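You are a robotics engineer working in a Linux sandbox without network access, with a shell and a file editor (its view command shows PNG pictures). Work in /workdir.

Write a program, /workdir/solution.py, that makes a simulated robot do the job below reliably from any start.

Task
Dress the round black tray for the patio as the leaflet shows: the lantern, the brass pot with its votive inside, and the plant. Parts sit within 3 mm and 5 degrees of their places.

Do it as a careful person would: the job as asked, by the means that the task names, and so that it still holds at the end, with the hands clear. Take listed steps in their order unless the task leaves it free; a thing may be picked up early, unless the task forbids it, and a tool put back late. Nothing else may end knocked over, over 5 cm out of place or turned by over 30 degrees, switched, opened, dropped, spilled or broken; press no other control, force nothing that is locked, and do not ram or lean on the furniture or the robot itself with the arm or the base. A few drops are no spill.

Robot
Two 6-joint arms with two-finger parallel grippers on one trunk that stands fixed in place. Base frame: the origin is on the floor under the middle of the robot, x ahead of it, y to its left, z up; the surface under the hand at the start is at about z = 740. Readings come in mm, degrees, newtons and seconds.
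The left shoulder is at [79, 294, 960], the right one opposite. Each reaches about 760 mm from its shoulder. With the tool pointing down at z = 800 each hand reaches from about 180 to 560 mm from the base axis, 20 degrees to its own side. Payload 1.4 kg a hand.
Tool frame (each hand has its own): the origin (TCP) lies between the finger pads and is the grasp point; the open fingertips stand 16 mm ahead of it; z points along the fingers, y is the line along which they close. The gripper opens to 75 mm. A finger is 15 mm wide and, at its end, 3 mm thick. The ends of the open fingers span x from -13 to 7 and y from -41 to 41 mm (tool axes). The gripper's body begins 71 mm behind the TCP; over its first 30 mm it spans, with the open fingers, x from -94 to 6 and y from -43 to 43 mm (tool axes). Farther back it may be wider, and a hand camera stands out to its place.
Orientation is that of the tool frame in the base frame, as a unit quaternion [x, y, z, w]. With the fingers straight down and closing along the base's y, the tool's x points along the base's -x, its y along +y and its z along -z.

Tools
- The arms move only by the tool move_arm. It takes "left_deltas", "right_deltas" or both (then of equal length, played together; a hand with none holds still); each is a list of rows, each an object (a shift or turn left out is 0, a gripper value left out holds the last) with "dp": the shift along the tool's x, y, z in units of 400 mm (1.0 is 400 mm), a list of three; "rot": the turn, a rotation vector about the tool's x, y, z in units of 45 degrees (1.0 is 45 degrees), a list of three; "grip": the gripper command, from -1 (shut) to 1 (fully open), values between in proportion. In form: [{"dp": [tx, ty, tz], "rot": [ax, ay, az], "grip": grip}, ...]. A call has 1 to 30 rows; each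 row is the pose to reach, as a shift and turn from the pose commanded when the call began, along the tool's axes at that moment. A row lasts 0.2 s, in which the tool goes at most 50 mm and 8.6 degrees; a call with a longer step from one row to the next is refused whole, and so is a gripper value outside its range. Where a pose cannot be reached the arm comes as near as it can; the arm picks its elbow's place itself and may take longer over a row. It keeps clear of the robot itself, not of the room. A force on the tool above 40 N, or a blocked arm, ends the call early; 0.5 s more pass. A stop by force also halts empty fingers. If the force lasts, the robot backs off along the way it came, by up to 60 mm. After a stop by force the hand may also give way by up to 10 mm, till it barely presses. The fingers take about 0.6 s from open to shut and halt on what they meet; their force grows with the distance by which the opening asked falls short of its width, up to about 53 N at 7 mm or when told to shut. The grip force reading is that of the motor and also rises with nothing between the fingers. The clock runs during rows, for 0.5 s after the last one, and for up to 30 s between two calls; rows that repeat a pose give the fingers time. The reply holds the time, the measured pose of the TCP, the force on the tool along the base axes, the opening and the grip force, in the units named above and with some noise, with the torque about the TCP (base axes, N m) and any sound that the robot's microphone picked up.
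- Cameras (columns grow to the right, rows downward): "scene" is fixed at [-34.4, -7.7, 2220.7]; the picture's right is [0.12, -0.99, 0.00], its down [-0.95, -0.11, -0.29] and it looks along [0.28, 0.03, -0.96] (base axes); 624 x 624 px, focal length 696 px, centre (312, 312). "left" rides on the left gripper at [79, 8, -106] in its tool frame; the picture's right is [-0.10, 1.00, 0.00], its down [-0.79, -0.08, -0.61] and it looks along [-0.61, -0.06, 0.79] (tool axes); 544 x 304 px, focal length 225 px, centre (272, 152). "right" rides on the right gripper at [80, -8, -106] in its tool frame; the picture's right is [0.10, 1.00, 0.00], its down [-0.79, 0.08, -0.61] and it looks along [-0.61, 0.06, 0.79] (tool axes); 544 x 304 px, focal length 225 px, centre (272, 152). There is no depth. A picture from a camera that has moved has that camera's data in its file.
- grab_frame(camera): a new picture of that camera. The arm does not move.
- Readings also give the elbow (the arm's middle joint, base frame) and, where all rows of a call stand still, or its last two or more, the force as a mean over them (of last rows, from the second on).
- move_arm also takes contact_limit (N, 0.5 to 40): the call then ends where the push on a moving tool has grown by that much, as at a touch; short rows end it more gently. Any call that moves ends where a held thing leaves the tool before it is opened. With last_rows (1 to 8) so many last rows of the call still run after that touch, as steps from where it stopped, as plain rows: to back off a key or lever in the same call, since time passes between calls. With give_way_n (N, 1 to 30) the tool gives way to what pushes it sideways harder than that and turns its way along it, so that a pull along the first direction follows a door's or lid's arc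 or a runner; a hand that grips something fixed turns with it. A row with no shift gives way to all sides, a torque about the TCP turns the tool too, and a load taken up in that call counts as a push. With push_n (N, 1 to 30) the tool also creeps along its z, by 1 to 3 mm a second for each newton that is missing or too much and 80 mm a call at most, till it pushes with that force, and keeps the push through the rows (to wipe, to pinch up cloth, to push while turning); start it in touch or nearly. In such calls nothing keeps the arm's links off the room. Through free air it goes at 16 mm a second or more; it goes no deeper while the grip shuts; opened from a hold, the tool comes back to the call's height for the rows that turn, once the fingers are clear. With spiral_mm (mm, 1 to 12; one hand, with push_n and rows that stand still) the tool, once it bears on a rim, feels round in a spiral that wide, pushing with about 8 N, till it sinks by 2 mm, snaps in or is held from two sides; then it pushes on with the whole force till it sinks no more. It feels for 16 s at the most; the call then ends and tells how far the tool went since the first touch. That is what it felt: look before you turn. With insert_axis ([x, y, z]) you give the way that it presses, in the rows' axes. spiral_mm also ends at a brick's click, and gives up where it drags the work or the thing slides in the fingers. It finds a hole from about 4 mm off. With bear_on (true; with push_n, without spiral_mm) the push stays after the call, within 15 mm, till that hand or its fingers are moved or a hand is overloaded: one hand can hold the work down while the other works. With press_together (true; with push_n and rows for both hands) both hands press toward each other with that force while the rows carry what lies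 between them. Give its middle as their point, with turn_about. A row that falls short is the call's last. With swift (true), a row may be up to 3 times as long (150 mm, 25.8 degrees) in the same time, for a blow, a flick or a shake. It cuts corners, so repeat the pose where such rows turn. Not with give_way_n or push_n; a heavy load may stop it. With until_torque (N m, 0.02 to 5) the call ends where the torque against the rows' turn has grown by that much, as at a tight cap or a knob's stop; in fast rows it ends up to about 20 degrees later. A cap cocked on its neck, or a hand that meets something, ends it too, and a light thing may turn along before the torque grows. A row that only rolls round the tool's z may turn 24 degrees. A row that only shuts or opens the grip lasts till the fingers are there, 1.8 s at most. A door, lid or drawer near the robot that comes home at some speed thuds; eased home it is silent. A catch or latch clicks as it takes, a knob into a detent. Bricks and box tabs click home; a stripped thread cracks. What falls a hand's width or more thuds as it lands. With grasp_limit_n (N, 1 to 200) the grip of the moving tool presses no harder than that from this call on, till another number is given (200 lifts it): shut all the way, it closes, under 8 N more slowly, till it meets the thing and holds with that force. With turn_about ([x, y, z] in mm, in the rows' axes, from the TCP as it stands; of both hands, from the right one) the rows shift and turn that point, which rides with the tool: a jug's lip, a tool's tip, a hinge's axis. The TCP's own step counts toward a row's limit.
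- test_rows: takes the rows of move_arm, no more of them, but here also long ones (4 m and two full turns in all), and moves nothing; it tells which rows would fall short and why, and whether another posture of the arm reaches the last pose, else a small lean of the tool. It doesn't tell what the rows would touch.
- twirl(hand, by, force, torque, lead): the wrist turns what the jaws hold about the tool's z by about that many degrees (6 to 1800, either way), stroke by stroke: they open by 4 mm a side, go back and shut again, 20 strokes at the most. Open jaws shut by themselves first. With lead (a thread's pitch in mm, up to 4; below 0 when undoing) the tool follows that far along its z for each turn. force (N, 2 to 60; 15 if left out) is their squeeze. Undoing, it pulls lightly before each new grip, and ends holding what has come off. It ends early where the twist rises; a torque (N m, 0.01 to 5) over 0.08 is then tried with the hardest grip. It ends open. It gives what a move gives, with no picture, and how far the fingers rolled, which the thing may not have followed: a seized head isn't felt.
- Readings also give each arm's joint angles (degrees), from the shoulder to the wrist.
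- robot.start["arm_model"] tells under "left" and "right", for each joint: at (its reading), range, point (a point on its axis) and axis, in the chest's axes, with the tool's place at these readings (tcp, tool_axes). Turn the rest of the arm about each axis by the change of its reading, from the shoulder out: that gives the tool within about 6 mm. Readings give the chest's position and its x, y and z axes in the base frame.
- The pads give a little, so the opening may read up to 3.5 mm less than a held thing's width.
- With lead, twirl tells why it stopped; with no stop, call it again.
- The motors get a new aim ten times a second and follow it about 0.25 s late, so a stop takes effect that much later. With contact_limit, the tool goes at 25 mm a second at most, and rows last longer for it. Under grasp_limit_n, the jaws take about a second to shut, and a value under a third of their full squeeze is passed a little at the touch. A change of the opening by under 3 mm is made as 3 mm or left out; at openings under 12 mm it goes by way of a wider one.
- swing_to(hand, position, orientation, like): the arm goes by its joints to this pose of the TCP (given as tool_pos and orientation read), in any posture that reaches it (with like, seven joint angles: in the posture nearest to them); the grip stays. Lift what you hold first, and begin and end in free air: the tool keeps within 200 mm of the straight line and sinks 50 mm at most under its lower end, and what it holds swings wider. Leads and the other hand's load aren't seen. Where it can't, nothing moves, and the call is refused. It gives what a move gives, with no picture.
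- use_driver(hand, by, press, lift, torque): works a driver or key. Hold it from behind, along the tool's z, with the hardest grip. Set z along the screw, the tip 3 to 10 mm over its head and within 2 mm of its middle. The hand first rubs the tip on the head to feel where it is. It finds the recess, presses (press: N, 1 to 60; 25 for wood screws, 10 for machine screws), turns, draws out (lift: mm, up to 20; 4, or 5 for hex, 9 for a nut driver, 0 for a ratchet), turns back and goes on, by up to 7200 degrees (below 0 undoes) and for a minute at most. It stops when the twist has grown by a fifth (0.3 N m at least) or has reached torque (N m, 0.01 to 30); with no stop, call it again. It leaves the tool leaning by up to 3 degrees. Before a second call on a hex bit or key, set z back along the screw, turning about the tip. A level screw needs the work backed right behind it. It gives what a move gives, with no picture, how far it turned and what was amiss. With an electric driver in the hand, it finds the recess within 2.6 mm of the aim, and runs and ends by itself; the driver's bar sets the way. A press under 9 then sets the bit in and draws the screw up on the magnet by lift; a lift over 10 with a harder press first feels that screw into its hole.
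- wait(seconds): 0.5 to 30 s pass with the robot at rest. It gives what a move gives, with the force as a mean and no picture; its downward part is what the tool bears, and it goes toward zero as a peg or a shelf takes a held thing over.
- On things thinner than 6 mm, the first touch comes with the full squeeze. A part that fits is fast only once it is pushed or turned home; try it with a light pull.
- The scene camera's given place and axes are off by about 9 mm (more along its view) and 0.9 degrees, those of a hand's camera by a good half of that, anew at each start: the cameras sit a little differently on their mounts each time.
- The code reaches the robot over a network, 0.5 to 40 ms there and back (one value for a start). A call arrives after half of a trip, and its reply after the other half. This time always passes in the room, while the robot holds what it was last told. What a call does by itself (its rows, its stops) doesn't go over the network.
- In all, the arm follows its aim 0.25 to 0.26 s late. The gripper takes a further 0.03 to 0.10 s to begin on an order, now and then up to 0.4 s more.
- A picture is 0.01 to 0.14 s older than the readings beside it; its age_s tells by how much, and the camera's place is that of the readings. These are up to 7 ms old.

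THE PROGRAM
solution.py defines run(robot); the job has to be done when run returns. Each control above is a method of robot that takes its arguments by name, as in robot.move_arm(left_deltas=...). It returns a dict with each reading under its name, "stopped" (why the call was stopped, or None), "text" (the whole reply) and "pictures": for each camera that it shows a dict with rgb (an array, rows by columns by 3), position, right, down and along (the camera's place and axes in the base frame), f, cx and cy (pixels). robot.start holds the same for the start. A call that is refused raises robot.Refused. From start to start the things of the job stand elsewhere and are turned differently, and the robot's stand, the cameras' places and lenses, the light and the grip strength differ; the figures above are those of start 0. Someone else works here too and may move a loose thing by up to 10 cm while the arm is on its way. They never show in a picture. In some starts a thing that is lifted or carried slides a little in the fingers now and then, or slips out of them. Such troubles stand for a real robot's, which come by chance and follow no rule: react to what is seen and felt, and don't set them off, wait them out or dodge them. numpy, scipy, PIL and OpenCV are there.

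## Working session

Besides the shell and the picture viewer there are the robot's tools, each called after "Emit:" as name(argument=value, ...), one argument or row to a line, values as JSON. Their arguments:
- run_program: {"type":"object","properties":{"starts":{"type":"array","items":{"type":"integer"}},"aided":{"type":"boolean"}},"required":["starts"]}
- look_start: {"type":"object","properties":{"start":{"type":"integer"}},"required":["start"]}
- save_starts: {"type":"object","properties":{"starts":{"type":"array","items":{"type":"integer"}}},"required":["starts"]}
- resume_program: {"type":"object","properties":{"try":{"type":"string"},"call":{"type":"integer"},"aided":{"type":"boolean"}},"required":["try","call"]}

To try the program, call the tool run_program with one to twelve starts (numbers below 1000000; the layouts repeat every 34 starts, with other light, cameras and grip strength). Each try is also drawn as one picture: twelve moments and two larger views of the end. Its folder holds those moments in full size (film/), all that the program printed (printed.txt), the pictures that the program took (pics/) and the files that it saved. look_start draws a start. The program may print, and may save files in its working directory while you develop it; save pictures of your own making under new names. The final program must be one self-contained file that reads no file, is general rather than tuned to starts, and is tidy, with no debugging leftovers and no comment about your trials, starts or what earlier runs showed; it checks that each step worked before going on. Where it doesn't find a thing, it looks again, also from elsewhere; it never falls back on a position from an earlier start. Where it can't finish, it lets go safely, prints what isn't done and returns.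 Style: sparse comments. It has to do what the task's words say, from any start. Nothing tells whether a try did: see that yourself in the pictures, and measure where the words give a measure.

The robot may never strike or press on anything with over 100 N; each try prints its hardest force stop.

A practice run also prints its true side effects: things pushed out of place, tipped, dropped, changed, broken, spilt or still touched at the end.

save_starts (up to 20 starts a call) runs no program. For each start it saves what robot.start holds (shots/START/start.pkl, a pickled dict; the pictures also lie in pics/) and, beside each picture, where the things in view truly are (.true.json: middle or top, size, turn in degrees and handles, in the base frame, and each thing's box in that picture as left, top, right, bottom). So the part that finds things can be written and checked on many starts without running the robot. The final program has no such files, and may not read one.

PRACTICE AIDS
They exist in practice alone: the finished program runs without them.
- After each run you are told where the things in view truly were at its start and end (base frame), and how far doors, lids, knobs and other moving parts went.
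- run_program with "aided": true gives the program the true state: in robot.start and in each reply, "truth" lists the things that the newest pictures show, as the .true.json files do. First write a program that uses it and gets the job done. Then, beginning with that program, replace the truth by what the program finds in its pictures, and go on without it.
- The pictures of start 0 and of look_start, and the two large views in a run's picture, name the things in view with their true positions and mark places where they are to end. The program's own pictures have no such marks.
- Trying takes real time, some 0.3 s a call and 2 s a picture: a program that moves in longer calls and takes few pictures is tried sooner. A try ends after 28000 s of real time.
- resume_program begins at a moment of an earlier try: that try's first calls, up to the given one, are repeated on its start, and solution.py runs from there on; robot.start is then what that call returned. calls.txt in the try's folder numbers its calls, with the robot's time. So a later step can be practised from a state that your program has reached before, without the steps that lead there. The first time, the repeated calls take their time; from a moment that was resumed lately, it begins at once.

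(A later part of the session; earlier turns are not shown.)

```bash
cd /workdir && cat src/a_geom.py src/b_shapes.py src/c_arm.py
```

```text
"""Dress the patio tray as its leaflet shows.

Both arms calibrate themselves from their hand cameras while they work: one Kalman filter holds
the arms' errors and the poses of all parts, and is fed by the parts' outlines in the pictures.
Lengths are in mm, angles in radians, poses are 4 x 4 matrices.
"""
import itertools

import cv2
import numpy as np
from scipy.linalg import block_diag
from scipy.spatial.transform import Rotation

RAD = np.pi / 180
TABLE = 740.
X, Y, Z = 0, 1, 2
norm = np.linalg.norm


class Trouble(Exception):
    """A step did not work out."""


# ---------------------------------------------------------------- poses

def spin(axis, angle):
    angle = np.asarray(angle, float)
    i, j = (axis + 1) % 3, (axis + 2) % 3
    T = np.tile(np.eye(4), angle.shape + (1, 1))
    T[..., i, i] = T[..., j, j] = np.cos(angle)
    T[..., j, i] = np.sin(angle)
    T[..., i, j] = -T[..., j, i]
    return T


def shift(x=0., y=0., z=0.):
    p = np.stack(np.broadcast_arrays(x, y, z), -1)
    T = np.tile(np.eye(4), p.shape[:-1] + (1, 1))
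    T[..., :3, 3] = p
    return T


def pose(R, p):
    T = np.tile(np.eye(4), np.broadcast_shapes(np.shape(R)[:-2], np.shape(p)[:-1]) + (1, 1))
    T[..., :3, :3], T[..., :3, 3] = R, p
    return T


def inverse(T):
    R = T[..., :3, :3].swapaxes(-1, -2)
    return pose(R, -(R @ T[..., :3, 3:])[..., 0])


def carry(T, points):
    return points @ T[..., :3, :3].swapaxes(-1, -2) + T[..., None, :3, 3]


def turn(vector):
    return Rotation.from_rotvec(vector).as_matrix()


def nudged(T, step):
    """T shifted and turned about its own origin, along its parent's axes."""
    step = np.asarray(step, float)
    return pose(turn(step[..., 3:]) @ T[..., :3, :3], T[..., :3, 3] + step[..., :3])


def gap(A, B):
    """The step that nudges B to A."""
    R = A[:3, :3] @ B[:3, :3].T
    return np.r_[A[:3, 3] - B[:3, 3], Rotation.from_matrix(R).as_rotvec()]


def along(axis, origin):
    """A pose whose z is this axis, with its y level."""
    return shift(*origin) @ spin(Z, np.arctan2(axis[Y], axis[X])) @ spin(Y, np.arccos(np.clip(axis[Z], -1, 1)))


def lever(offset):
    """Maps a step about one point to the same step about a point this far from it."""
    M = np.eye(6)
    M[:3, 3:] = np.cross(np.eye(3), offset).T
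    return M


def both(R):
    return block_diag(R[:3, :3], R[:3, :3])


def unit(v):
    return v / np.maximum(norm(v, axis=-1, keepdims=True), 1e-9)


def wrap(angle, period=2 * np.pi):
    return (angle + period / 2) % period - period / 2


def sigmas(mm, degrees):
    return np.r_[np.broadcast_to(mm, 3), np.broadcast_to(degrees, 3) * RAD]


def grid(*axes):
    return [a.ravel() for a in np.meshgrid(*axes, indexing='ij')]


# ---------------------------------------------------------------- kinematics

OFFSET, UPPER, FORE, WRIST, CRANK = 20., 264., 252.24, 74., 13.76 * RAD
TCP = np.array([44., 0., 166.3])
LOW = np.array([-130, -84, 7, -85.5, -85.5, -115]) * RAD
HIGH = np.array([130, 114, 171, 85.5, 85.5, 115]) * RAD


def chain(shoulder, q):
    """The tool's pose, and a point on and the axis of each joint."""
    swing = spin(Z, q[..., 0])
    out, side, up = (swing[..., :3, k] for k in range(3))
    pitch = q[..., 1] + q[..., 2] + q[..., 3]
    points = [shoulder + 0 * out, shoulder + OFFSET * out]
    for length, a in ((UPPER, q[..., 1]), (FORE, q[..., 1] + q[..., 2] - CRANK), (WRIST, pitch)):
        points.append(points[-1] + length * (out * np.sin(a)[..., None] + up * np.cos(a)[..., None]))
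    link = swing @ spin(Y, pitch)
    T = link @ spin(X, -q[..., 4]) @ spin(Z, q[..., 5])
    T[..., :3, 3] = points[-1] + T[..., :3, :3] @ TCP
    axes = [up, side, side, side, -link[..., :3, 0], T[..., :3, 2]]
    return T, np.stack(points + points[-1:], -2), np.stack(axes, -2)


def joints_for(shoulder, T):
    """Joint angles for tool poses; NaN where they are too far."""
    w = T[..., :3, 3] - T[..., :3, :3] @ TCP - shoulder
    swing = np.arctan2(w[..., Y], w[..., X])
    M = spin(Z, -swing) @ T
    pitch = np.arctan2(M[..., 0, 2], M[..., 2, 2]) % (2 * np.pi)
    u = np.hypot(w[..., X], w[..., Y]) - OFFSET - WRIST * np.sin(pitch)
    v = w[..., Z] - WRIST * np.cos(pitch)
    c = (u * u + v * v - UPPER ** 2 - FORE ** 2) / (2 * UPPER * FORE)
    bend = np.arccos(np.where(abs(c) <= 1, c, np.nan))
    lift = np.arctan2(u, v) - np.arctan2(FORE * np.sin(bend), UPPER + FORE * c)
    return np.stack([swing, lift, bend + CRANK, pitch - lift - bend - CRANK,
                     np.arcsin(np.clip(M[..., 1, 2], -1, 1)), np.arctan2(M[..., 1, 0], M[..., 1, 1])], -1)


def within(q, spare=0.):
    return ((q > LOW + spare) & (q < HIGH - spare) & (q[..., 2:3] > 24 * RAD + spare)).all(-1)


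def load_lever(points, axes, spot):
    """Torque at each joint (N m) from one kilogram at this spot."""
    return (np.cross(spot[..., None, :] - points, [0, 0, -9.8e-3]) * axes).sum(-1)


def own_weight(points, axes):
    p = [points[..., k, :] for k in range(5)]
    lumps = ((1.2, (p[1] + p[2]) / 2, 2), (1., (p[2] + p[3]) / 2, 3), (.5, p[3], 3), (.9, p[4] + 60 * axes[..., 5, :], 5))
    return sum(kg * load_lever(points, axes, spot) * (np.arange(6) < last) for kg, spot, last in lumps)


class Belief:
    """The joint covariance of all that is estimated. Each owner takes its corrections by nudge()."""

    def __init__(self):
        self.P = np.zeros((0, 0))
        self.owners = []

    def add(self, owner, sigma):
        self.owners.append(owner)
        self.P = block_diag(self.P, np.diag(np.square(sigma)))
        return np.arange(len(self.P) - len(sigma), len(self.P))

    def reset(self, index, sigma):
        self.P[index] = self.P[:, index] = 0
        self.loosen(index, sigma)

    def loosen(self, index, sigma, axes=None):
        noise = np.diag(np.square(sigma))
        self.P[np.ix_(index, index)] += noise if axes is None else axes @ noise @ axes.T

    def remap(self, index, J):
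        self.P[index] = J @ self.P
        self.P[:, index] = self.P @ J.T

    def fuse(self, measure, H):
        """measure() gives what is still unexplained and its Jacobian; H is its information."""
        total = np.zeros(len(self.P))
        for _ in range(3):
            left, J = measure()
            PJ = self.P @ J.T
            gain = PJ @ np.linalg.solve(np.eye(len(H)) + H @ J @ PJ, H)
            step = gain @ (left + J @ total) - total
            total += step
            for owner in self.owners:
                owner.nudge(step[owner.index])
        self.P -= gain @ PJ.T
        self.P = (self.P + self.P.T) / 2


# ---------------------------------------------------------------- shapes

FOCAL, CENTRE, WIDTH, HEIGHT = 224.7, np.array([271.5, 151.5]), 544, 304
TINTS = np.float32([[1, -.5, -.5], [-1, -.5, -.7], [.5, -.5, 1], [.15, 0, 1], [0, 1, -.6], [0, -1, .1], [0, 0, 0]])
PALE, DARK, BRASS, GOLD, PINK, GREEN, ANY = range(7)
ALL, NEAR, FAR = 0, 1, -1
IN, OUT, EITHER = 1, -1, 0


class Shape:
    """A profile, revolved about z or drawn out along y, and the edges that show in a picture.

    rings: radius, height, tint, the side that has the tint, the arc that shows[, centre x, y].
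    walls: radius and height at both ends, tint. lines: two ends, tint; the tint lies to the left.
    fades: a tint that is lost in the hand's shadow. give: how far it may be brushed.
    """
    PAD, CELL = 40., .5

    def __init__(self, profile, rings=(), walls=(), lines=(), depth=None, paint=(), kg=0., tip=False, give=0., fades=None):
        self.profile = np.array(profile, float)
        self.rings, self.walls, self.lines, self.depth, self.paint, self.kg = rings, walls, lines, depth, paint, kg
        self.tip, self.give, self.fades = tip, give, fades
        self.radius, self.height = abs(self.profile[:, 0]).max(), self.profile[:, 1].max()
        self.span = np.sqrt(self.radius ** 2 + self.height ** 2 / 4 + (depth or 0) ** 2 / 4)
        self.corner = np.array([-self.radius, 0]) - self.PAD
        cells = ((np.array([self.radius, self.height]) + self.PAD - self.corner) / self.CELL).astype(int)
        solid = np.zeros(cells[::-1] + 1, np.uint8)
        for side in (1,) if depth else (1, -1):
            cv2.fillPoly(solid, [np.int32(np.round((self.profile * [side, 1] - self.corner) / self.CELL))], 1)
        self.field = (cv2.distanceTransform(1 - solid, cv2.DIST_L2, 5)
                      - cv2.distanceTransform(solid, cv2.DIST_L2, 5) + solid) * self.CELL
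        if depth:
            self.skin = np.array([(x, y, z) for x, z in subdivide(self.profile, 40) for y in np.linspace(-depth / 2, depth / 2, 15)])
        else:
            hull = cv2.convexHull(np.float32(np.vstack([self.profile, self.profile * [0, 1]])))[:, 0]
            rim = subdivide(self.profile if self.profile[1, 0] < 5 else np.vstack([hull, hull[:1]]), 22)
            self.skin = np.vstack([circle(r, z, np.linspace(0, 2 * np.pi, int(r / 3) + 4)[1:]) for r, z in rim if r > 2])

    def distance(self, p):
        across = p[..., X] if self.depth else np.hypot(p[..., X], p[..., Y])
        u, v = (across - self.corner[0]) / self.CELL + .5, (p[..., Z] - self.corner[1]) / self.CELL + .5
        i, j = np.clip(u, 0, self.field.shape[1] - 1), np.clip(v, 0, self.field.shape[0] - 1)
        d = self.field[j.astype(int), i.astype(int)] + .7 * self.CELL * np.maximum(abs(u - i), abs(v - j))
        return np.maximum(d, abs(p[..., Y]) - self.depth / 2) if self.depth else d

    def edges(self, T, plain=False):
        """Points, directions, tints and sides of the edges that face a camera; T is the pose it sees."""
        eye = inverse(T)[:3, 3]
        bearing, rows = np.arctan2(eye[Y], eye[X]), []

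        def count(length, middle, most):
            return int(np.clip(length * FOCAL / norm(eye - middle) / 3, 4, most))

        def add(points, way, tint, side):
            rows.append(np.c_[points, way + 0 * points, np.tile([tint, side], (len(points), 1))])

        for r, z, tint, side, arc, *centre in self.rings:
            if plain and centre:
                continue
            middle = np.r_[centre or (0, 0), z]
            a = bearing + np.linspace(0, 2 * np.pi, max(10, count(2 * np.pi * r, middle, 140)), endpoint=False)
            out = circle(1, 0, a)
            sight = unit(eye - middle - r * out)
            keep = (sight[:, Z] > .2) & (arc * (sight * out).sum(1) >= 0)
            add((middle + r * out)[keep], np.cross([0, 0, 1], out[keep]), tint, side)
        for r0, z0, r1, z1, tint in self.walls:
            aside = np.hypot(eye[X], eye[Y])
            if aside > 1.5 * max(r0, r1):
                length = np.hypot(r1 - r0, z1 - z0) * aside / norm(eye - [0, 0, z1])
                f = np.linspace(0, 1, count(length, [0, 0, z1], 30))[:, None]
                for side in (1, -1):
                    a = bearing + side * np.arccos(r0 / aside)
                    ends = circle(r0, z0, a), circle(r1, z1, a)
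                    add(ends[0] + f * (ends[1] - ends[0]), side * unit(ends[1] - ends[0]), tint, IN)
                if self.tip:
                    across = circle(1, 0, bearing + np.pi / 2)
                    down, a = np.cross(across, unit(eye)), np.linspace(-1.1, 1.1, 6)[:, None]
                    down *= -np.sign(down[Z])
                    add([0, 0, r0] + r0 * (down * np.cos(a) + across * np.sin(a)), across * np.cos(a) - down * np.sin(a), tint, IN)
        for a, b, tint in self.lines:
            a, b = np.array(a, float), np.array(b, float)
            n = count(norm(b - a), (a + b) / 2, 40)
            add(a + (np.arange(n)[:, None] + .5) / n * (b - a), unit(b - a), tint, IN)
        return np.vstack(rows)

    def sketch(self, round_one):
        """A few of the edges, as seen from above and, for a round shape, from the side of its x."""
        eye = np.array([200., 0, 400] if round_one else [0, 0, 500.])
        edges = self.edges(shift(*-eye), True)
        edges = edges[~self.hides(edges[:, :3], eye, 2., -.8)]
        return edges[::len(edges) // 40 + 1]

    def hides(self, points, eye, start, skin):
        """Which of these points, given in its own frame, it hides from the eye."""
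        sight = unit(eye - points)
        middle = [0, 0, self.height / 2] - points
        nearest = (middle * sight).sum(1)
        hidden = (norm(middle - nearest[:, None] * sight, axis=1) < self.span) & (nearest > -self.span)
        if hidden.any():
            t = np.maximum(nearest[hidden] - self.span, start)[:, None] + np.arange(0, 2 * self.span, max(1.5, 2 * skin))
            inside = self.distance(points[hidden, None] + sight[hidden, None] * t[..., None]) < skin
            hidden[hidden] = (inside & (t < norm(eye - points[hidden], axis=1)[:, None])).any(1)
        return hidden


def circle(r, z, a):
    return np.stack([r * np.cos(a), r * np.sin(a), z + 0 * a], -1)


def subdivide(points, step):
    points = np.asarray(points, float)
    parts = [np.linspace(a, b, int(norm(b - a) / step) + 1, endpoint=False) for a, b in zip(points, points[1:])]
    return np.vstack(parts + [points[-1:]])


def outline(corners, tint):
    return [(a, b, tint) for a, b in zip(corners, corners[1:])]


HOLES = circle(34.6, 78.1, (45 + 90 * np.arange(4)) * RAD)
SOCKETS = circle(56.6, 40., (45 + 90 * np.arange(4)) * RAD)
FINGER = np.array([[-42, 0, -37.9], [-16.7, 0, 1.6], [-4.5, 0, 15.4], [5.7, 0, 15.3], [7.2, 2.1, 14.1],
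                   [9.3, 5.7, -15.4], [12.5, 18.1, -53.8], [17.4, 15.1, -63.2]])
OPEN = 75.

SHAPES = {
    'tray': Shape(
        [(0, 0), (159.5, 0), (161, 19.5), (157.5, 19.5), (156, 6), (0, 6)],
        [(160.7, 18, DARK, IN, FAR), (159, 3.5, DARK, IN, NEAR), (155, 8.3, PALE, IN, FAR)],
        paint=[(130, 6, 'black'), (60, 6, 'black')]),
    'lantern base': Shape(
        [(0, 0), (56, 0), (59.5, 4), (59.5, 15.5), (55.3, 15.5), (55.3, 7), (28.2, 7), (28.2, 27.5), (24, 27.5), (24, 7), (0, 7)],
        [(59.25, 15.3, PALE, IN, ALL), (55.15, 14.7, PALE, OUT, FAR), (28.2, 27.3, PALE, IN, ALL), (24, 27, PALE, OUT, ALL)],
        paint=[(52, 10, 'white'), (35, 10, 'white'), (4, 20, 'white')], kg=.17),
    'candle': Shape(
        [(0, 0), (23, 0), (23, 79.5), (4, 78), (3, 90), (0, 90)],
        [(22.4, 79.5, PALE, IN, FAR), (22.9, 1.3, PALE, IN, NEAR)], [(23, 6, 23, 76, PALE)],
        paint=[(14, 79, 'cream'), (14, 40, 'cream'), (14, 5, 'cream')], kg=.08, fades=PALE),
    'sleeve': Shape(
        [(48.2, 0), (54, 0), (54, 149.5), (48.2, 149.5), (48.2, 0)],
        [(54.1, 149.2, PALE, IN, ALL), (48.2, 149.4, PALE, OUT, ALL), (53.8, .9, PALE, IN, NEAR)], [(54, 5, 54, 145, PALE)],
        paint=[(51, 149, 'white')], kg=.36),
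    'lantern lid': Shape(
        [(0, 0), (47, 0), (47, 6), (55, 6), (55, 10.5), (41, 15), (40, 21), (9, 25), (11, 27), (11, 42.5), (0, 42.5)],
        [(55.3, 10.2, PALE, IN, ALL), (40.1, 20.7, PALE, IN, NEAR), (41.2, 16.8, PALE, OUT, NEAR),
         (11.4, 41, PALE, OUT, FAR), (10.9, 26.3, PALE, OUT, NEAR)],
        paint=[(48, 12, 'white'), (30, 22, 'white'), (5, 42, 'black')], kg=.13),
    'pot': Shape(
        [(0, 0), (42, 0), (52, 16), (52.5, 61.5), (48.6, 61.5), (48.6, 20), (41, 4.5), (23, 4.5), (23, 12), (21, 12), (21, 4.5), (0, 4.5)],
        [(52.3, 61.3, BRASS, IN, ALL), (48.6, 61.3, BRASS, OUT, ALL), (41.4, 5, BRASS, IN, FAR),
         (22.1, 12, BRASS, OUT, FAR), (20.4, 5.6, BRASS, IN, FAR)],
        paint=[(46, 60, 'brass'), (25, 30, 'brass')], kg=.2),
    'votive': Shape(
        [(0, 0), (20, 0), (20, 43.5), (17.5, 43.5), (17.5, 37), (0, 37)],
        [(19.8, 43, PINK, IN, FAR), (17.8, 37.3, PALE, IN, FAR), (17.6, 43, PALE, IN, NEAR), (19.5, .8, PINK, IN, NEAR)],
        [(20, 4, 20, 40, PINK)], paint=[(18.5, 42, 'pink'), (7, 40, 'cream')], kg=.05, fades=PINK),
    'pot lid': Shape(
        [(0, 0), (47.5, 0), (47.5, 5), (52.3, 5), (52.3, 9.5), (30, 21), (5, 27), (8, 31), (8, 44), (0, 44.5)],
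        [(52.1, 9.5, GOLD, IN, ALL), (6.7, 42.5, BRASS, IN, ALL)],
        paint=[(45, 12, 'brass'), (22, 22, 'brass')], kg=.1),
    'planter': Shape(
        [(0, 0), (53, 0), (56.3, 97), (51.1, 97), (51.1, 77.5), (0, 77.5)],
        [(56.6, 96.7, PALE, IN, ALL), (51.1, 96.6, PALE, OUT, ALL)]
        + [(r, z, PALE, side, ALL, x, y) for x, y, z in HOLES for r, side in ((7.05, IN), (4.05, OUT))],
        paint=[(53.8, 97, 'white'), (12, 80, 'moss')], kg=.4),
    'sprig': Shape(
        [(0, 0), (3.5, 2), (3.5, 62), (17, 72), (22, 90), (22, 118), (12, 136), (0, 138)],
        walls=[(3.5, 5, 3.5, 55, GREEN)], kg=.02, tip=True, give=4),
    'block': Shape(
        [(-55, 0), (55, 0), (55, 40), (-55, 40)], depth=110,
        lines=outline([(55, 55, 40), (-55, 55, 40), (-55, -55, 40), (55, -55, 40), (55, 55, 40)], PALE),
        rings=[(4.3, z, PALE, OUT, ALL, x, y) for x, y, z in SOCKETS],
        paint=[(48, 40, 'white'), (20, 40, 'white')]),
    'leaflet': Shape(
        [(0, 0), (193, 0), (193, 2), (6, 2), (48, 80), (134, 110), (134, 265)], depth=420,
        lines=outline([(80, 210, 158), (0, 210, 1), (0, -210, 1), (80, -210, 158)], PALE)),
    'hand': Shape(
        [(0, 0), (9, 0), (9, 9)],
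        lines=outline((FINGER + [0, OPEN / 2, 0])[::-1], DARK) + outline((FINGER + [0, OPEN / 2, 0]) * [1, -1, 1], DARK)),
}


# ---------------------------------------------------------------- arms

MOUNTS = {'left': (-28.441, -31.367, 91.766), 'right': (-30.581, -27.72, 81.083)}
ZERO, WOBBLE, LASH, FLEX, FOOT, LENS = (slice(6 * k, 6 * k + 6) for k in range(6))
WOBBLE_SIZE = np.array([.06, .06, .07, .12, .12, .1]) * RAD
STIFFNESS = np.array([80., 80, 80, 10, 10, 10])
FINGER_CUTS = ((16, -4.5, 6, 2.5), (9, -10, 7.5, 3), (1, -17, 8, 3.8), (-8, -23, 9, 5), (-17, -29, 9.5, 6.3),
               (-28, -36, 10.5, 10), (-40, -48, 11.5, 14), (-52, -68, 12.5, 18), (-62, -94, 14, 18))
FINGER_DOTS = np.array([(x, y, z) for z, back, front, thick in FINGER_CUTS
                        for x in np.linspace(back, front, int((front - back) / 22) + 2) for y in (0, thick)])
BODY_BALLS = np.array([(x, y, -76, 15) for x in (-76, -44, -8) for y in (-30, 0, 30)]
                      + [(-44, 0, z, 33) for z in (-100, -130, -160, -185)] + [(-80, 0, -100, 16)]
                      + [(x, 0, -118, 10) for x in (5, 25, 45, 62)] + [(85, 0, -115, 26)], float)


def hand_dots(opening):
    finger = FINGER_DOTS + [0, opening / 2, 0]
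    return np.vstack([BODY_BALLS[:, :3], finger, finger * [1, -1, 1]])


class Friction:
    """Learns how far each joint's command has to lead the joint."""

    def __init__(self):
        self.x = np.r_[np.zeros(6), .33, .45, .3, 1, 1, 1, 0, -.03, -.04, 0, -.5, 0, 0, .125, .16, .35, .1, 0, 0]
        self.P = np.diag(np.r_[[.12] * 6, .08, [.15] * 5, 0, .02, .02, .2, .3, 0, 0, .025, .025, .2, .2, 0, 0] ** 2)

    @staticmethod
    def terms(way, torque, per_kg):
        diagonal = [np.eye(6) * v[..., None] for v in (1 + 0 * way, way, torque, way * abs(torque))]
        return np.concatenate(diagonal + [-(per_kg / STIFFNESS / RAD)[..., None]], -1)

    def expect_load(self, kg):
        self.x[-1] = kg
        self.P[-1] = self.P[:, -1] = 0
        self.P[-1, -1] = (kg / 4) ** 2

    def learn(self, terms, lead, travel):
        self.P[:6, :6] += np.diag(np.full(6, .02 ** 2 + .07 ** 2 * min(travel, 1)))
        noise = .17 ** 2 + (lead - terms @ self.x) ** 2 / 6
        gain = self.P @ terms.T @ np.linalg.inv(terms @ self.P @ terms.T + np.diag(noise))
        self.x += gain @ (lead - terms @ self.x)
        self.P -= gain @ terms @ self.P


class Arm:
    """One arm: where it truly is, and moves that make up for its friction."""

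    def __init__(self, job, name):
        self.job, self.name, self.side = job, name, 1 if name == 'left' else -1
        self.shoulder = np.array([60., 300. * self.side, 960.])
        self.error = np.zeros(36)
        self.error[LASH] = np.array([-.17, -.07, -.03, -.07, -.09, -.08]) * RAD
        self.error[FLEX] = np.array([0, .07, .05, .7, 1., 0]) * RAD
        self.error[FOOT] = sigmas((9, 0, -3), (0, -1, 0))
        self.index = job.belief.add(self, np.r_[
            np.array([.8, .8, .8, 2.5, 1.5, 1.5]) * RAD, WOBBLE_SIZE, np.full(6, .05 * RAD),
            np.array([0, .06, .08, .3, .4, 0]) * RAD, sigmas((7, 2, 3), (.4, .6, 0)), sigmas((4.5, 3, 6), .45)])
        start = job.robot.start
        self.q = self.command = self.reading(start)
        self.width, self.opening = start[name + '_width'], OPEN
        camera = np.r_[start['pictures'][name]['position'], 1]
        self.mount = pose(turn(np.array(MOUNTS[name]) * RAD), (inverse(chain(self.shoulder, self.q)[0]) @ camera)[:3])
        self.lash = np.zeros(6)
        self.friction = Friction()
        self.held = self.hold = None
        self.hand_looks = 0

    def nudge(self, step):
        self.error += step

    def reading(self, reply):
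        a, s = reply[self.name + '_joint angles'], -self.side
        q = np.array([s * a[0], a[1], a[3], a[4], s * (90 - a[5]), s * a[6]]) * RAD
        T, points, axes = chain(self.shoulder, q)
        J = np.cross(axes, T[:3, 3] - points).T
        return q + J.T @ np.linalg.solve(J @ J.T + 30 ** 2 * 20 * np.eye(3), reply[self.name + '_tool_pos'] - T[:3, 3])

    def torques(self, q):
        T, points, axes = chain(self.shoulder, q)
        spot = self.held.T @ [0, 0, self.held.shape.height / 2, 1] if self.held else np.array([0, 0, 0, 1.])
        per_kg = load_lever(points, axes, (T @ spot)[..., :3])
        return own_weight(points, axes) + (self.held.shape.kg if self.held else 0) * per_kg, per_kg

    def slack(self, q, lash):
        e = self.error
        return e[ZERO] + e[WOBBLE] + e[LASH] * lash + e[FLEX] * self.torques(q)[0]

    def footing(self):
        return nudged(shift(*self.shoulder), self.error[FOOT]) @ shift(*-self.shoulder)

    def links(self, q, lash=0.):
        T, points, axes = chain(self.shoulder, q + self.slack(q, lash))
        foot = self.footing()
        return foot @ T, carry(foot, points), axes @ foot[:3, :3].T

    def balls(self, q, opening):
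        """Centres and radii of balls that cover the links and the hand, and the tool's pose."""
        T, points, axes = self.links(q)
        links = [points[..., k, :] * (1 - f) + points[..., k + 1, :] * f
                 for k, steps in ((1, (.45, .7)), (2, (0, .2, .4, .6, .8)), (3, (0,))) for f in steps]
        links.append(points[..., 4, :] + 55 * axes[..., 4, :])
        radii = np.r_[np.full(len(links) - 1, 46.), 38, BODY_BALLS[:, 3], np.zeros(2 * len(FINGER_DOTS))]
        return np.concatenate([np.stack(links, -2), carry(T, hand_dots(opening))], -2), radii, T

    def tool(self):
        return self.links(self.q, self.lash)[0]

    def lens(self):
        return nudged(self.mount, self.error[LENS])

    def camera(self):
        return self.tool() @ self.lens()

    def solve(self, T, lash=0.):
        """The readings at which the tool truly has these poses."""
        bent = joints_for(self.shoulder, inverse(self.footing()) @ T)
        return bent - self.slack(bent - self.slack(bent, lash), lash)

    def jacobian(self, spot, with_lens=False):
        """How a spot that rides on the tool, or on the camera, depends on all estimates."""
        T, points, axes = self.links(self.q, self.lash)
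        joints = np.c_[np.cross(axes, spot - points), axes].T
        lens = lever(spot - (T @ self.lens())[:3, 3]) @ both(T) * with_lens
        J = np.zeros((6, len(self.job.belief.P)))
        J[:, self.index] = np.hstack([joints, joints, joints * self.lash, joints * self.torques(self.q)[0],
                                      lever(spot - points[0]), lens])
        return J

    def moved(self, q, via=()):
        """Follows the play in the joints to a new reading, and lets the local calibration fade."""
        for step in np.diff([self.q, *via, q], axis=0):
            self.lash = np.clip(self.lash + step / (.2 * RAD), -1, 1)
        keep = np.exp(-norm(q - self.q) / (35 * RAD))
        P, index = self.job.belief.P, self.index[WOBBLE]
        P[index] *= keep
        P[:, index] *= keep
        self.job.belief.loosen(index, WOBBLE_SIZE * np.sqrt(1 - keep ** 2))
        self.error[WOBBLE] *= keep
        self.q = q

    def send(self, commands, opening=None, **limits):
        """Plays joint commands, one to a row. False if the robot cut them short."""
        if opening is not None:
            self.opening = opening
        commands = np.clip(commands, LOW - 2.2 * RAD, HIGH + 2.2 * RAD)
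        for first in range(0, len(commands), 30):
            part = commands[first:first + 30]
            steps = inverse(chain(self.shoulder, self.command)[0]) @ chain(self.shoulder, part)[0]
            turns = Rotation.from_matrix(steps[:, :3, :3]).as_rotvec() / (45 * RAD)
            rows = [{'dp': (T[:3, 3] / 400).tolist(), 'rot': w.tolist(), 'grip': 2 * self.opening / OPEN - 1}
                    for T, w in zip(steps, turns)]
            try:
                self.reply = self.job.robot.move_arm(**{self.name + '_deltas': rows}, **limits)
            except self.job.robot.Refused as refusal:
                raise Trouble(f'a move of the {self.name} arm was refused') from refusal
            self.command, self.width = part[-1], self.reply[self.name + '_width']
            short = any('out of reach' in key for key in self.reply)
            if short or self.reply['stopped']:
                dbg('CUT', self.name, self.reply['stopped'], [k for k in self.reply if 'reach' in k])
                for arm in self.job.arms if self.reply['stopped'] else [self]:
                    arm.command = arm.reading(self.reply)
                return False
        return True

    def play(self, path, opening=None, touching=False, hold=1):
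        """Follows joint readings, one to a row, with the commands leading by the friction."""
        path = np.vstack([self.q, path])
        steps = np.diff(path, axis=0)
        way = np.sign(steps) * (abs(steps).sum(0) > .08 * RAD)
        way = np.vstack([way[:1], way])
        for k in range(1, len(way)):
            way[k] = np.where(abs(steps[k - 1]) > .003 * RAD, way[k], way[k - 1])
        commands = path + Friction.terms(way, *self.torques(path)) @ self.friction.x * RAD
        rows = [self.command]
        for u in commands:
            size = gap(*chain(self.shoulder, np.array([u, rows[-1]]))[0])
            n = int(max(norm(size[:3]) / 46, norm(size[3:]) / (8 * RAD))) + 1
            rows.extend(np.linspace(rows[-1], u, n + 1)[1:])
        done = self.send(rows[1:] + rows[-1:] * hold, opening)
        q = self.reading(self.reply)
        run = np.where(np.logical_and.accumulate((way[1:] == way[-1])[::-1])[::-1], steps, 0).sum(0)
        ran = way[-1] * (run + q - path[-1]) > .15 * RAD
        self.moved(q, [q - run - q + path[-1]] if done and len(steps) > 1 and (abs(run - steps.sum(0)) > .1 * RAD).any() else ())
        if not done:
            raise Trouble(f'the {self.name} arm was stopped')
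        if not touching:
            terms = Friction.terms(way[-1], *self.torques(q))
            self.friction.learn(terms[ran], (self.command - q)[ran] / RAD, norm(path[-1] - path[0]))
        dbg('play', self.name[0], len(rows), 'q', q / RAD, 'err', (q - path[-1]) / RAD, 'way', way[-1].astype(int), level=2)

    def travel(self, legs, speed=40., opening=None, touching=False):
        """Runs along legs of closely spaced joint readings, easing in and out of each."""
        path = []
        for leg in legs:
            T = chain(self.shoulder, leg)[0]
            length = np.maximum(norm(np.diff(T[:, :3, 3], axis=0), axis=1), norm(np.diff(leg, axis=0), axis=1) * 330)
            way = np.r_[0, np.cumsum(length + 1e-9)]
            pace = np.minimum(np.arange(int(way[-1] / speed) + 3) + 1, 3.)
            f = np.cumsum(np.minimum(pace, pace[::-1]))
            path.append(np.column_stack([np.interp(f / f[-1] * way[-1], way, joint) for joint in leg.T]))
        self.play(np.vstack(path), opening, touching)

    def line(self, goal, start=None):
        """Joint readings along the straight line to a tool pose."""
        start = self.tool() if start is None else start
        step = gap(goal, start)
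        n = int(max(norm(step[:3]) / 12, norm(step[3:]) / (4 * RAD))) + 2
        return self.solve(nudged(start, np.linspace(0, 1, n)[:, None] * step))

    def glide(self, goal, speed=2., touching=False):
        """A slow straight move that ends as exactly at a tool pose as the joints allow."""
        start, end = self.tool(), self.solve(goal, self.lash)
        end = self.solve(goal, np.clip(self.lash + (end - self.q) / (.2 * RAD), -1, 1))
        step = gap(goal, start)
        f = np.linspace(0, 1, int(np.clip(max(norm(step[:3]), 200 * norm(step[3:])) / speed, 3, 26)) + 1)[:, None]
        path = self.solve(nudged(start, f * step))
        if not np.isfinite(path).all() or not within(end, -2 * RAD):
            raise Trouble(f'the {self.name} arm cannot reach that far')
        self.play((path + (1 - f) * (self.q - path[0]) + f * (end - path[-1]))[1:], touching=touching)

    def grips(self):
        return self.hold.least < self.width < self.hold.width + 9

    def grip(self, opening, newtons=200):
        """Sets the fingers, with the joints relaxed to the middle of their friction."""
        rest = self.q + Friction.terms(np.zeros(6), *self.torques(self.q)) @ self.friction.x * RAD
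        done = self.send(np.linspace(self.command, rest, 3)[[1, 2, 2, 2, 2, 2]], opening, grasp_limit_n=newtons)
        for _ in range(8 * (opening == 0)):
            before = self.width
            done = done and self.send(np.array([rest] * 3))
            if before - self.width < .4:
                break
        self.moved(self.reading(self.reply))
        if not done:
            raise Trouble(f'the {self.name} hand was stopped')
```

```bash
cd /workdir && cat src/d_vision.py
```

```text
# ---------------------------------------------------------------- seeing

WOOD = np.array([.56, .44, .31])


class Thing:
    """A thing and its pose: in the room, or in the tool frame of the arm that holds it."""

    def __init__(self, belief, name):
        self.belief, self.name, self.shape = belief, name, SHAPES[name]
        self.index = belief.add(self, np.zeros(6))
        self.T = self.holder = None
        self.missed, self.shaded = 0, False

    def nudge(self, step):
        if self.T is not None:
            self.T = nudged(self.T, step)

    def put(self, T, sigma):
        self.T, self.holder, self.missed, self.shaded = T, None, 0, False
        self.belief.reset(self.index, sigma)

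    def pose(self):
        return self.holder.tool() @ self.T if self.holder else self.T

    def spot(self):
        return self.pose()[:3, 3]

    def tilt(self):
        return np.arccos(np.clip(self.pose()[Z, Z], -1, 1))

    def jacobian(self):
        J = self.holder.jacobian(self.spot()) if self.holder else np.zeros((6, len(self.belief.P)))
        J[:, self.index] = both(self.holder.tool()) if self.holder else np.eye(6)
        return J

    def loosen(self, mm, degrees=0., about=None):
        """Allows for a shift along the room's axes, and for a turn about some point."""
        axes = lever(np.zeros(3) if about is None else self.spot() - about)
        self.belief.loosen(self.index, sigmas(mm, degrees), both(self.holder.tool()).T @ axes if self.holder else axes)

    def hand_to(self, arm):
        """From now on it rides with this arm, or with None stands in the room."""
        T, J = self.pose(), self.jacobian()
        if arm:
            J = both(arm.tool()).T @ (J - arm.jacobian(T[:3, 3]))
            T = inverse(arm.tool()) @ T
            arm.held = self
            arm.friction.expect_load(self.shape.kg)
        elif self.holder:
            self.holder.held = None
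            self.holder.friction.expect_load(0)
        self.belief.remap(self.index, J)
        self.T, self.holder = T, arm


def pixels(points):
    return points[..., :2] / np.maximum(points[..., 2:], 1.) * FOCAL + CENTRE


def sample(image, uv, how=cv2.INTER_LINEAR):
    count = uv.size // 2
    flat = np.zeros((count // 256 + 1, 256, 2), np.float32)
    flat.reshape(-1, 2)[:count] = uv.reshape(-1, 2)
    return cv2.remap(image, flat, None, how).reshape(flat.size // 2, -1)[:count].reshape(uv.shape[:-1] + image.shape[2:])


class Fit:
    """A pose in the camera frame, its information matrix and how well its edges matched."""

    def __init__(self, T, H, count, match):
        self.T, self.H, self.count, self.match = T, H, count, match


class View:
    """One picture from a hand camera."""

    def __init__(self, rgb, arm):
        self.arm, self.rgb = arm, rgb
        self.lab = cv2.GaussianBlur(cv2.cvtColor(np.float32(rgb) / 255, cv2.COLOR_RGB2Lab), (0, 0), .7)
        self.slopes = {}
        self.free = np.ones((HEIGHT, WIDTH), np.uint8)
        self.depth = np.full((HEIGHT, WIDTH), 1e4, np.float32)
        self.fits = {}
        self.camera = arm.camera()

    def mask_hand(self):
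        T, half = inverse(self.arm.lens()), self.arm.width / 2
        finger = np.vstack([FINGER, [[-60, 0, -60], [12, 0, -63]]]) + [0, half, 0]
        rail = np.array([[x, y, z] for x, z in ((12, -61), (17, -64), (12, -100), (-60, -100)) for y in (-half - 20, half + 20)])
        for points in (finger[[0, 1, 2, 3, 4, 5, 9, 8]], finger[[0, 5, 6, 7, 9, 8]], rail):
            for side in (1, -1):
                cv2.fillConvexPoly(self.free, cv2.convexHull(np.int32(pixels(carry(T, points * [1, side, 1])) + .5)), 0)
        self.free = cv2.erode(self.free, np.ones((7, 7), np.uint8), borderValue=0)
        self.depth *= self.free

    def mask_arm(self, arm):
        """Notes what the other arm hides."""
        centres, radii, _ = arm.balls(arm.q, arm.width)
        centres = carry(inverse(self.camera), centres)
        for centre, radius in zip(centres, radii):
            if radius and centre[Z] > max(radius, .5 * norm(centre)):
                size = int(1.15 * radius * FOCAL * norm(centre) / centre[Z] ** 2)
                disc = cv2.circle(np.zeros_like(self.free), np.int32(pixels(centre)).tolist(), size, 1, -1) > 0
                self.depth[disc] = np.minimum(self.depth[disc], centre[Z])
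        for finger in np.split(centres[radii == 0], 2):
            if (finger[:, Z] > .3 * norm(finger, axis=1)).all():
                patch = cv2.fillConvexPoly(np.zeros_like(self.free), cv2.convexHull(np.int32(pixels(finger))), 1) > 0
                self.depth[patch] = np.minimum(self.depth[patch], finger[:, Z].mean())

    def shows(self, points):
        return (points[..., Z] > 25) & (points[..., Z] < sample(self.depth, pixels(points), cv2.INTER_NEAREST))

    def slope(self, tint, blur):
        """The direction in which a tint grows, faded out where it hardly does."""
        if (tint, blur) not in self.slopes:
            image = cv2.GaussianBlur(self.lab if tint == ANY else self.lab @ TINTS[tint], (0, 0), blur)
            g = np.stack([cv2.Sobel(image, cv2.CV_32F, 1, 0), cv2.Sobel(image, cv2.CV_32F, 0, 1)], -1) * (blur + .5) / 8
            if tint == ANY:
                g = np.take_along_axis(g, (g * g).sum(3).argmax(2)[..., None, None], 2)[:, :, 0]
            self.slopes[tint, blur] = g / np.sqrt((g * g).sum(2, keepdims=True) + 3)
        return self.slopes[tint, blur] * self.free[..., None]

    def score(self, edges, poses, blur):
        """How well the edges lie on the picture's, for each of many poses."""
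        points = carry(poses, edges[:, :3])
        uv = pixels(points)
        way = unit(pixels(carry(poses, edges[:, :3] + .2 * edges[:, 3:6])) - uv)
        total = np.zeros(uv.shape[:-1])
        for tint in np.unique(edges[:, 6]).astype(int):
            k = edges[:, 6] == tint
            g = sample(self.slope(tint, blur), uv[:, k])
            fit = g[..., 0] * way[:, k, 1] - g[..., 1] * way[:, k, 0]
            total[:, k] = np.where(edges[k, 7] == EITHER, abs(fit), fit * edges[k, 7])
        return np.maximum(total * total * total, -.2), self.shows(points)

    def visible(self, shape, T, others=(), shaded=False):
        edges = shape.edges(T)
        edges[shaded & (edges[:, 6] == shape.fades), 6:] = ANY, EITHER
        if len(edges):
            edges = edges[self.shows(carry(T, edges[:, :3]))]
        if len(edges) and shape is not SHAPES['hand']:
            edges = edges[~shape.hides(edges[:, :3], inverse(T)[:3, 3], 2., -.8)]
        for other, there in others:
            if len(edges):
                back = inverse(there)
                edges = edges[~other.hides(carry(back @ T, edges[:, :3]), back[:3, 3], 4., 1.5)]
        return edges

    def linear(self, edges, T):
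        """Each edge point's pixel, its normal there, and how a step of the pose moves it along that."""
        points = carry(T, edges[:, :3])
        uv = pixels(points)
        way = unit(pixels(carry(T, edges[:, :3] + .2 * edges[:, 3:6])) - uv)
        normal = np.c_[way[:, 1], -way[:, 0]]
        g = np.c_[normal, -(normal * points[:, :2]).sum(1) / points[:, Z]] * FOCAL / points[:, 2:]
        return uv, normal, np.c_[g, np.cross(points - T[:3, 3], g)]

    def offsets(self, edges, uv, normal, reach):
        """How far along its normal each edge point lies from the picture's edge, and that edge's strength."""
        s = np.arange(-reach - 1, reach + 1.1, .5)
        lab = sample(self.lab, uv[:, None] + normal[:, None] * s[:, None], cv2.INTER_CUBIC)
        change, s = lab[:, 2:] - lab[:, :-2], s[2:-2]
        size = norm(change, axis=2)
        wanted = (change * TINTS[edges[:, 6].astype(int), None]).sum(2)
        wanted = np.where(edges[:, 7:] == EITHER, size, np.minimum(size, 3 * wanted * edges[:, 7:]))[:, 1:-1]
        a, b, c = size[:, :-2], size[:, 1:-1], size[:, 2:]
        peaks = np.where((b >= a) & (b >= c), np.maximum(wanted, 0), 0)
        k = np.arange(len(uv)), (np.sqrt(peaks) * np.exp(-(s / reach) ** 2)).argmax(1)
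        fine = .25 * (a - c)[k] / np.minimum((a - 2 * b + c)[k], -1e-6)
        return s[k[1]] + np.clip(fine, -.5, .5), peaks[k]

    def search(self, edges, T, S, spread):
        """The best of many poses drawn from the covariance S, which is worth so many pixels."""
        random = np.random.default_rng(0)
        edges = edges[::max(1, len(edges) // 110)]
        values, axes = np.linalg.eigh(S)
        root, best, scale = axes * np.sqrt(np.maximum(values, 0)), np.zeros(6), 1.
        while spread * scale > .5:
            blur = float(np.clip(np.round(spread * scale / 4), .5, 4))
            draws = best + scale * random.normal(size=(int(np.clip(250 * spread * scale, 300, 4000)), 6))
            draws[0] = best
            score = self.score(edges, nudged(T, draws @ root.T), blur)[0].mean(1)
            best, scale = draws[(score - .003 * (draws ** 2).sum(1)).argmax()], scale * .35
        return nudged(T, root @ best)

    def fit(self, shape, T, S, others=(), shaded=False):
        """Lays a shape's edges on the picture's, starting from the pose T with the covariance S."""
        edges, start = self.visible(shape, T, others, shaded), T
        if len(edges) < 14:
            return None
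        G = self.linear(edges, T)[2]
        spread = np.percentile(np.sqrt(((G @ S) * G).sum(1)), 80)
        if spread > 1:
            T = self.search(edges, T, S, spread)
            edges = self.visible(shape, T, others, shaded)
            if len(edges) < 14:
                return None
        for reach in (3, 2.5, 2, 2, 2):
            uv, normal, G = self.linear(edges, T)
            d, strength = self.offsets(edges, uv, normal, reach)
            weight = np.clip((strength - .8) / 4, 0, 1) / (1 + (d / (.28 * reach)) ** 2) ** 1.5 / .45 ** 2
            swell = edges[:, 7] * weight
            pull, total = G.T @ swell, abs(swell).sum() + 1 / (1. if shape.tip else .15) ** 2
            H = G.T @ (G * weight[:, None]) - np.outer(pull, pull) / total
            b = G.T @ (weight * d) - pull * (swell @ d) / total
            off = gap(T, start)
            step = S @ np.linalg.solve(np.eye(6) + H @ S, b + H @ off) - off
            T, b = nudged(T, step), b - H @ step
        rest = np.linalg.solve(H + np.diag(sigmas(30, 20) ** -2), b)
        fit = Fit(T, H, len(edges), np.mean((abs(d) < .9) & (strength > 1.8)))
        fit.rest, fit.edges = rest, edges
        fit.d, fit.weight, fit.G = d, weight, G  # dbg
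        return fit

    def colours(self, wood):
        """Masks of the parts' colours, with the light's cast taken out by the table's colour."""
        h, s, v = cv2.split(cv2.cvtColor(cv2.GaussianBlur(np.float32(self.rgb), (0, 0), .8) * np.float32(WOOD / wood), cv2.COLOR_RGB2HSV))
        masks = {'black': (v < .42) & (s < .3), 'white': (v > .38) & (s < .22),
                 'cream': (v > .42) & (s > .09) & (s < .36) & (h > 36) & (h < 70),
                 'brass': (h > 24) & (h < 62) & ((s > .62) | (h > 43) & (s > .35)),
                 'pink': ((h > 320) | (h < 24)) & (s > .14),
                 'moss': (h > 54) & (h < 115) & (s > .15) & (v < .55)}
        return {name: np.uint8(mask) * self.free for name, mask in masks.items()}
```

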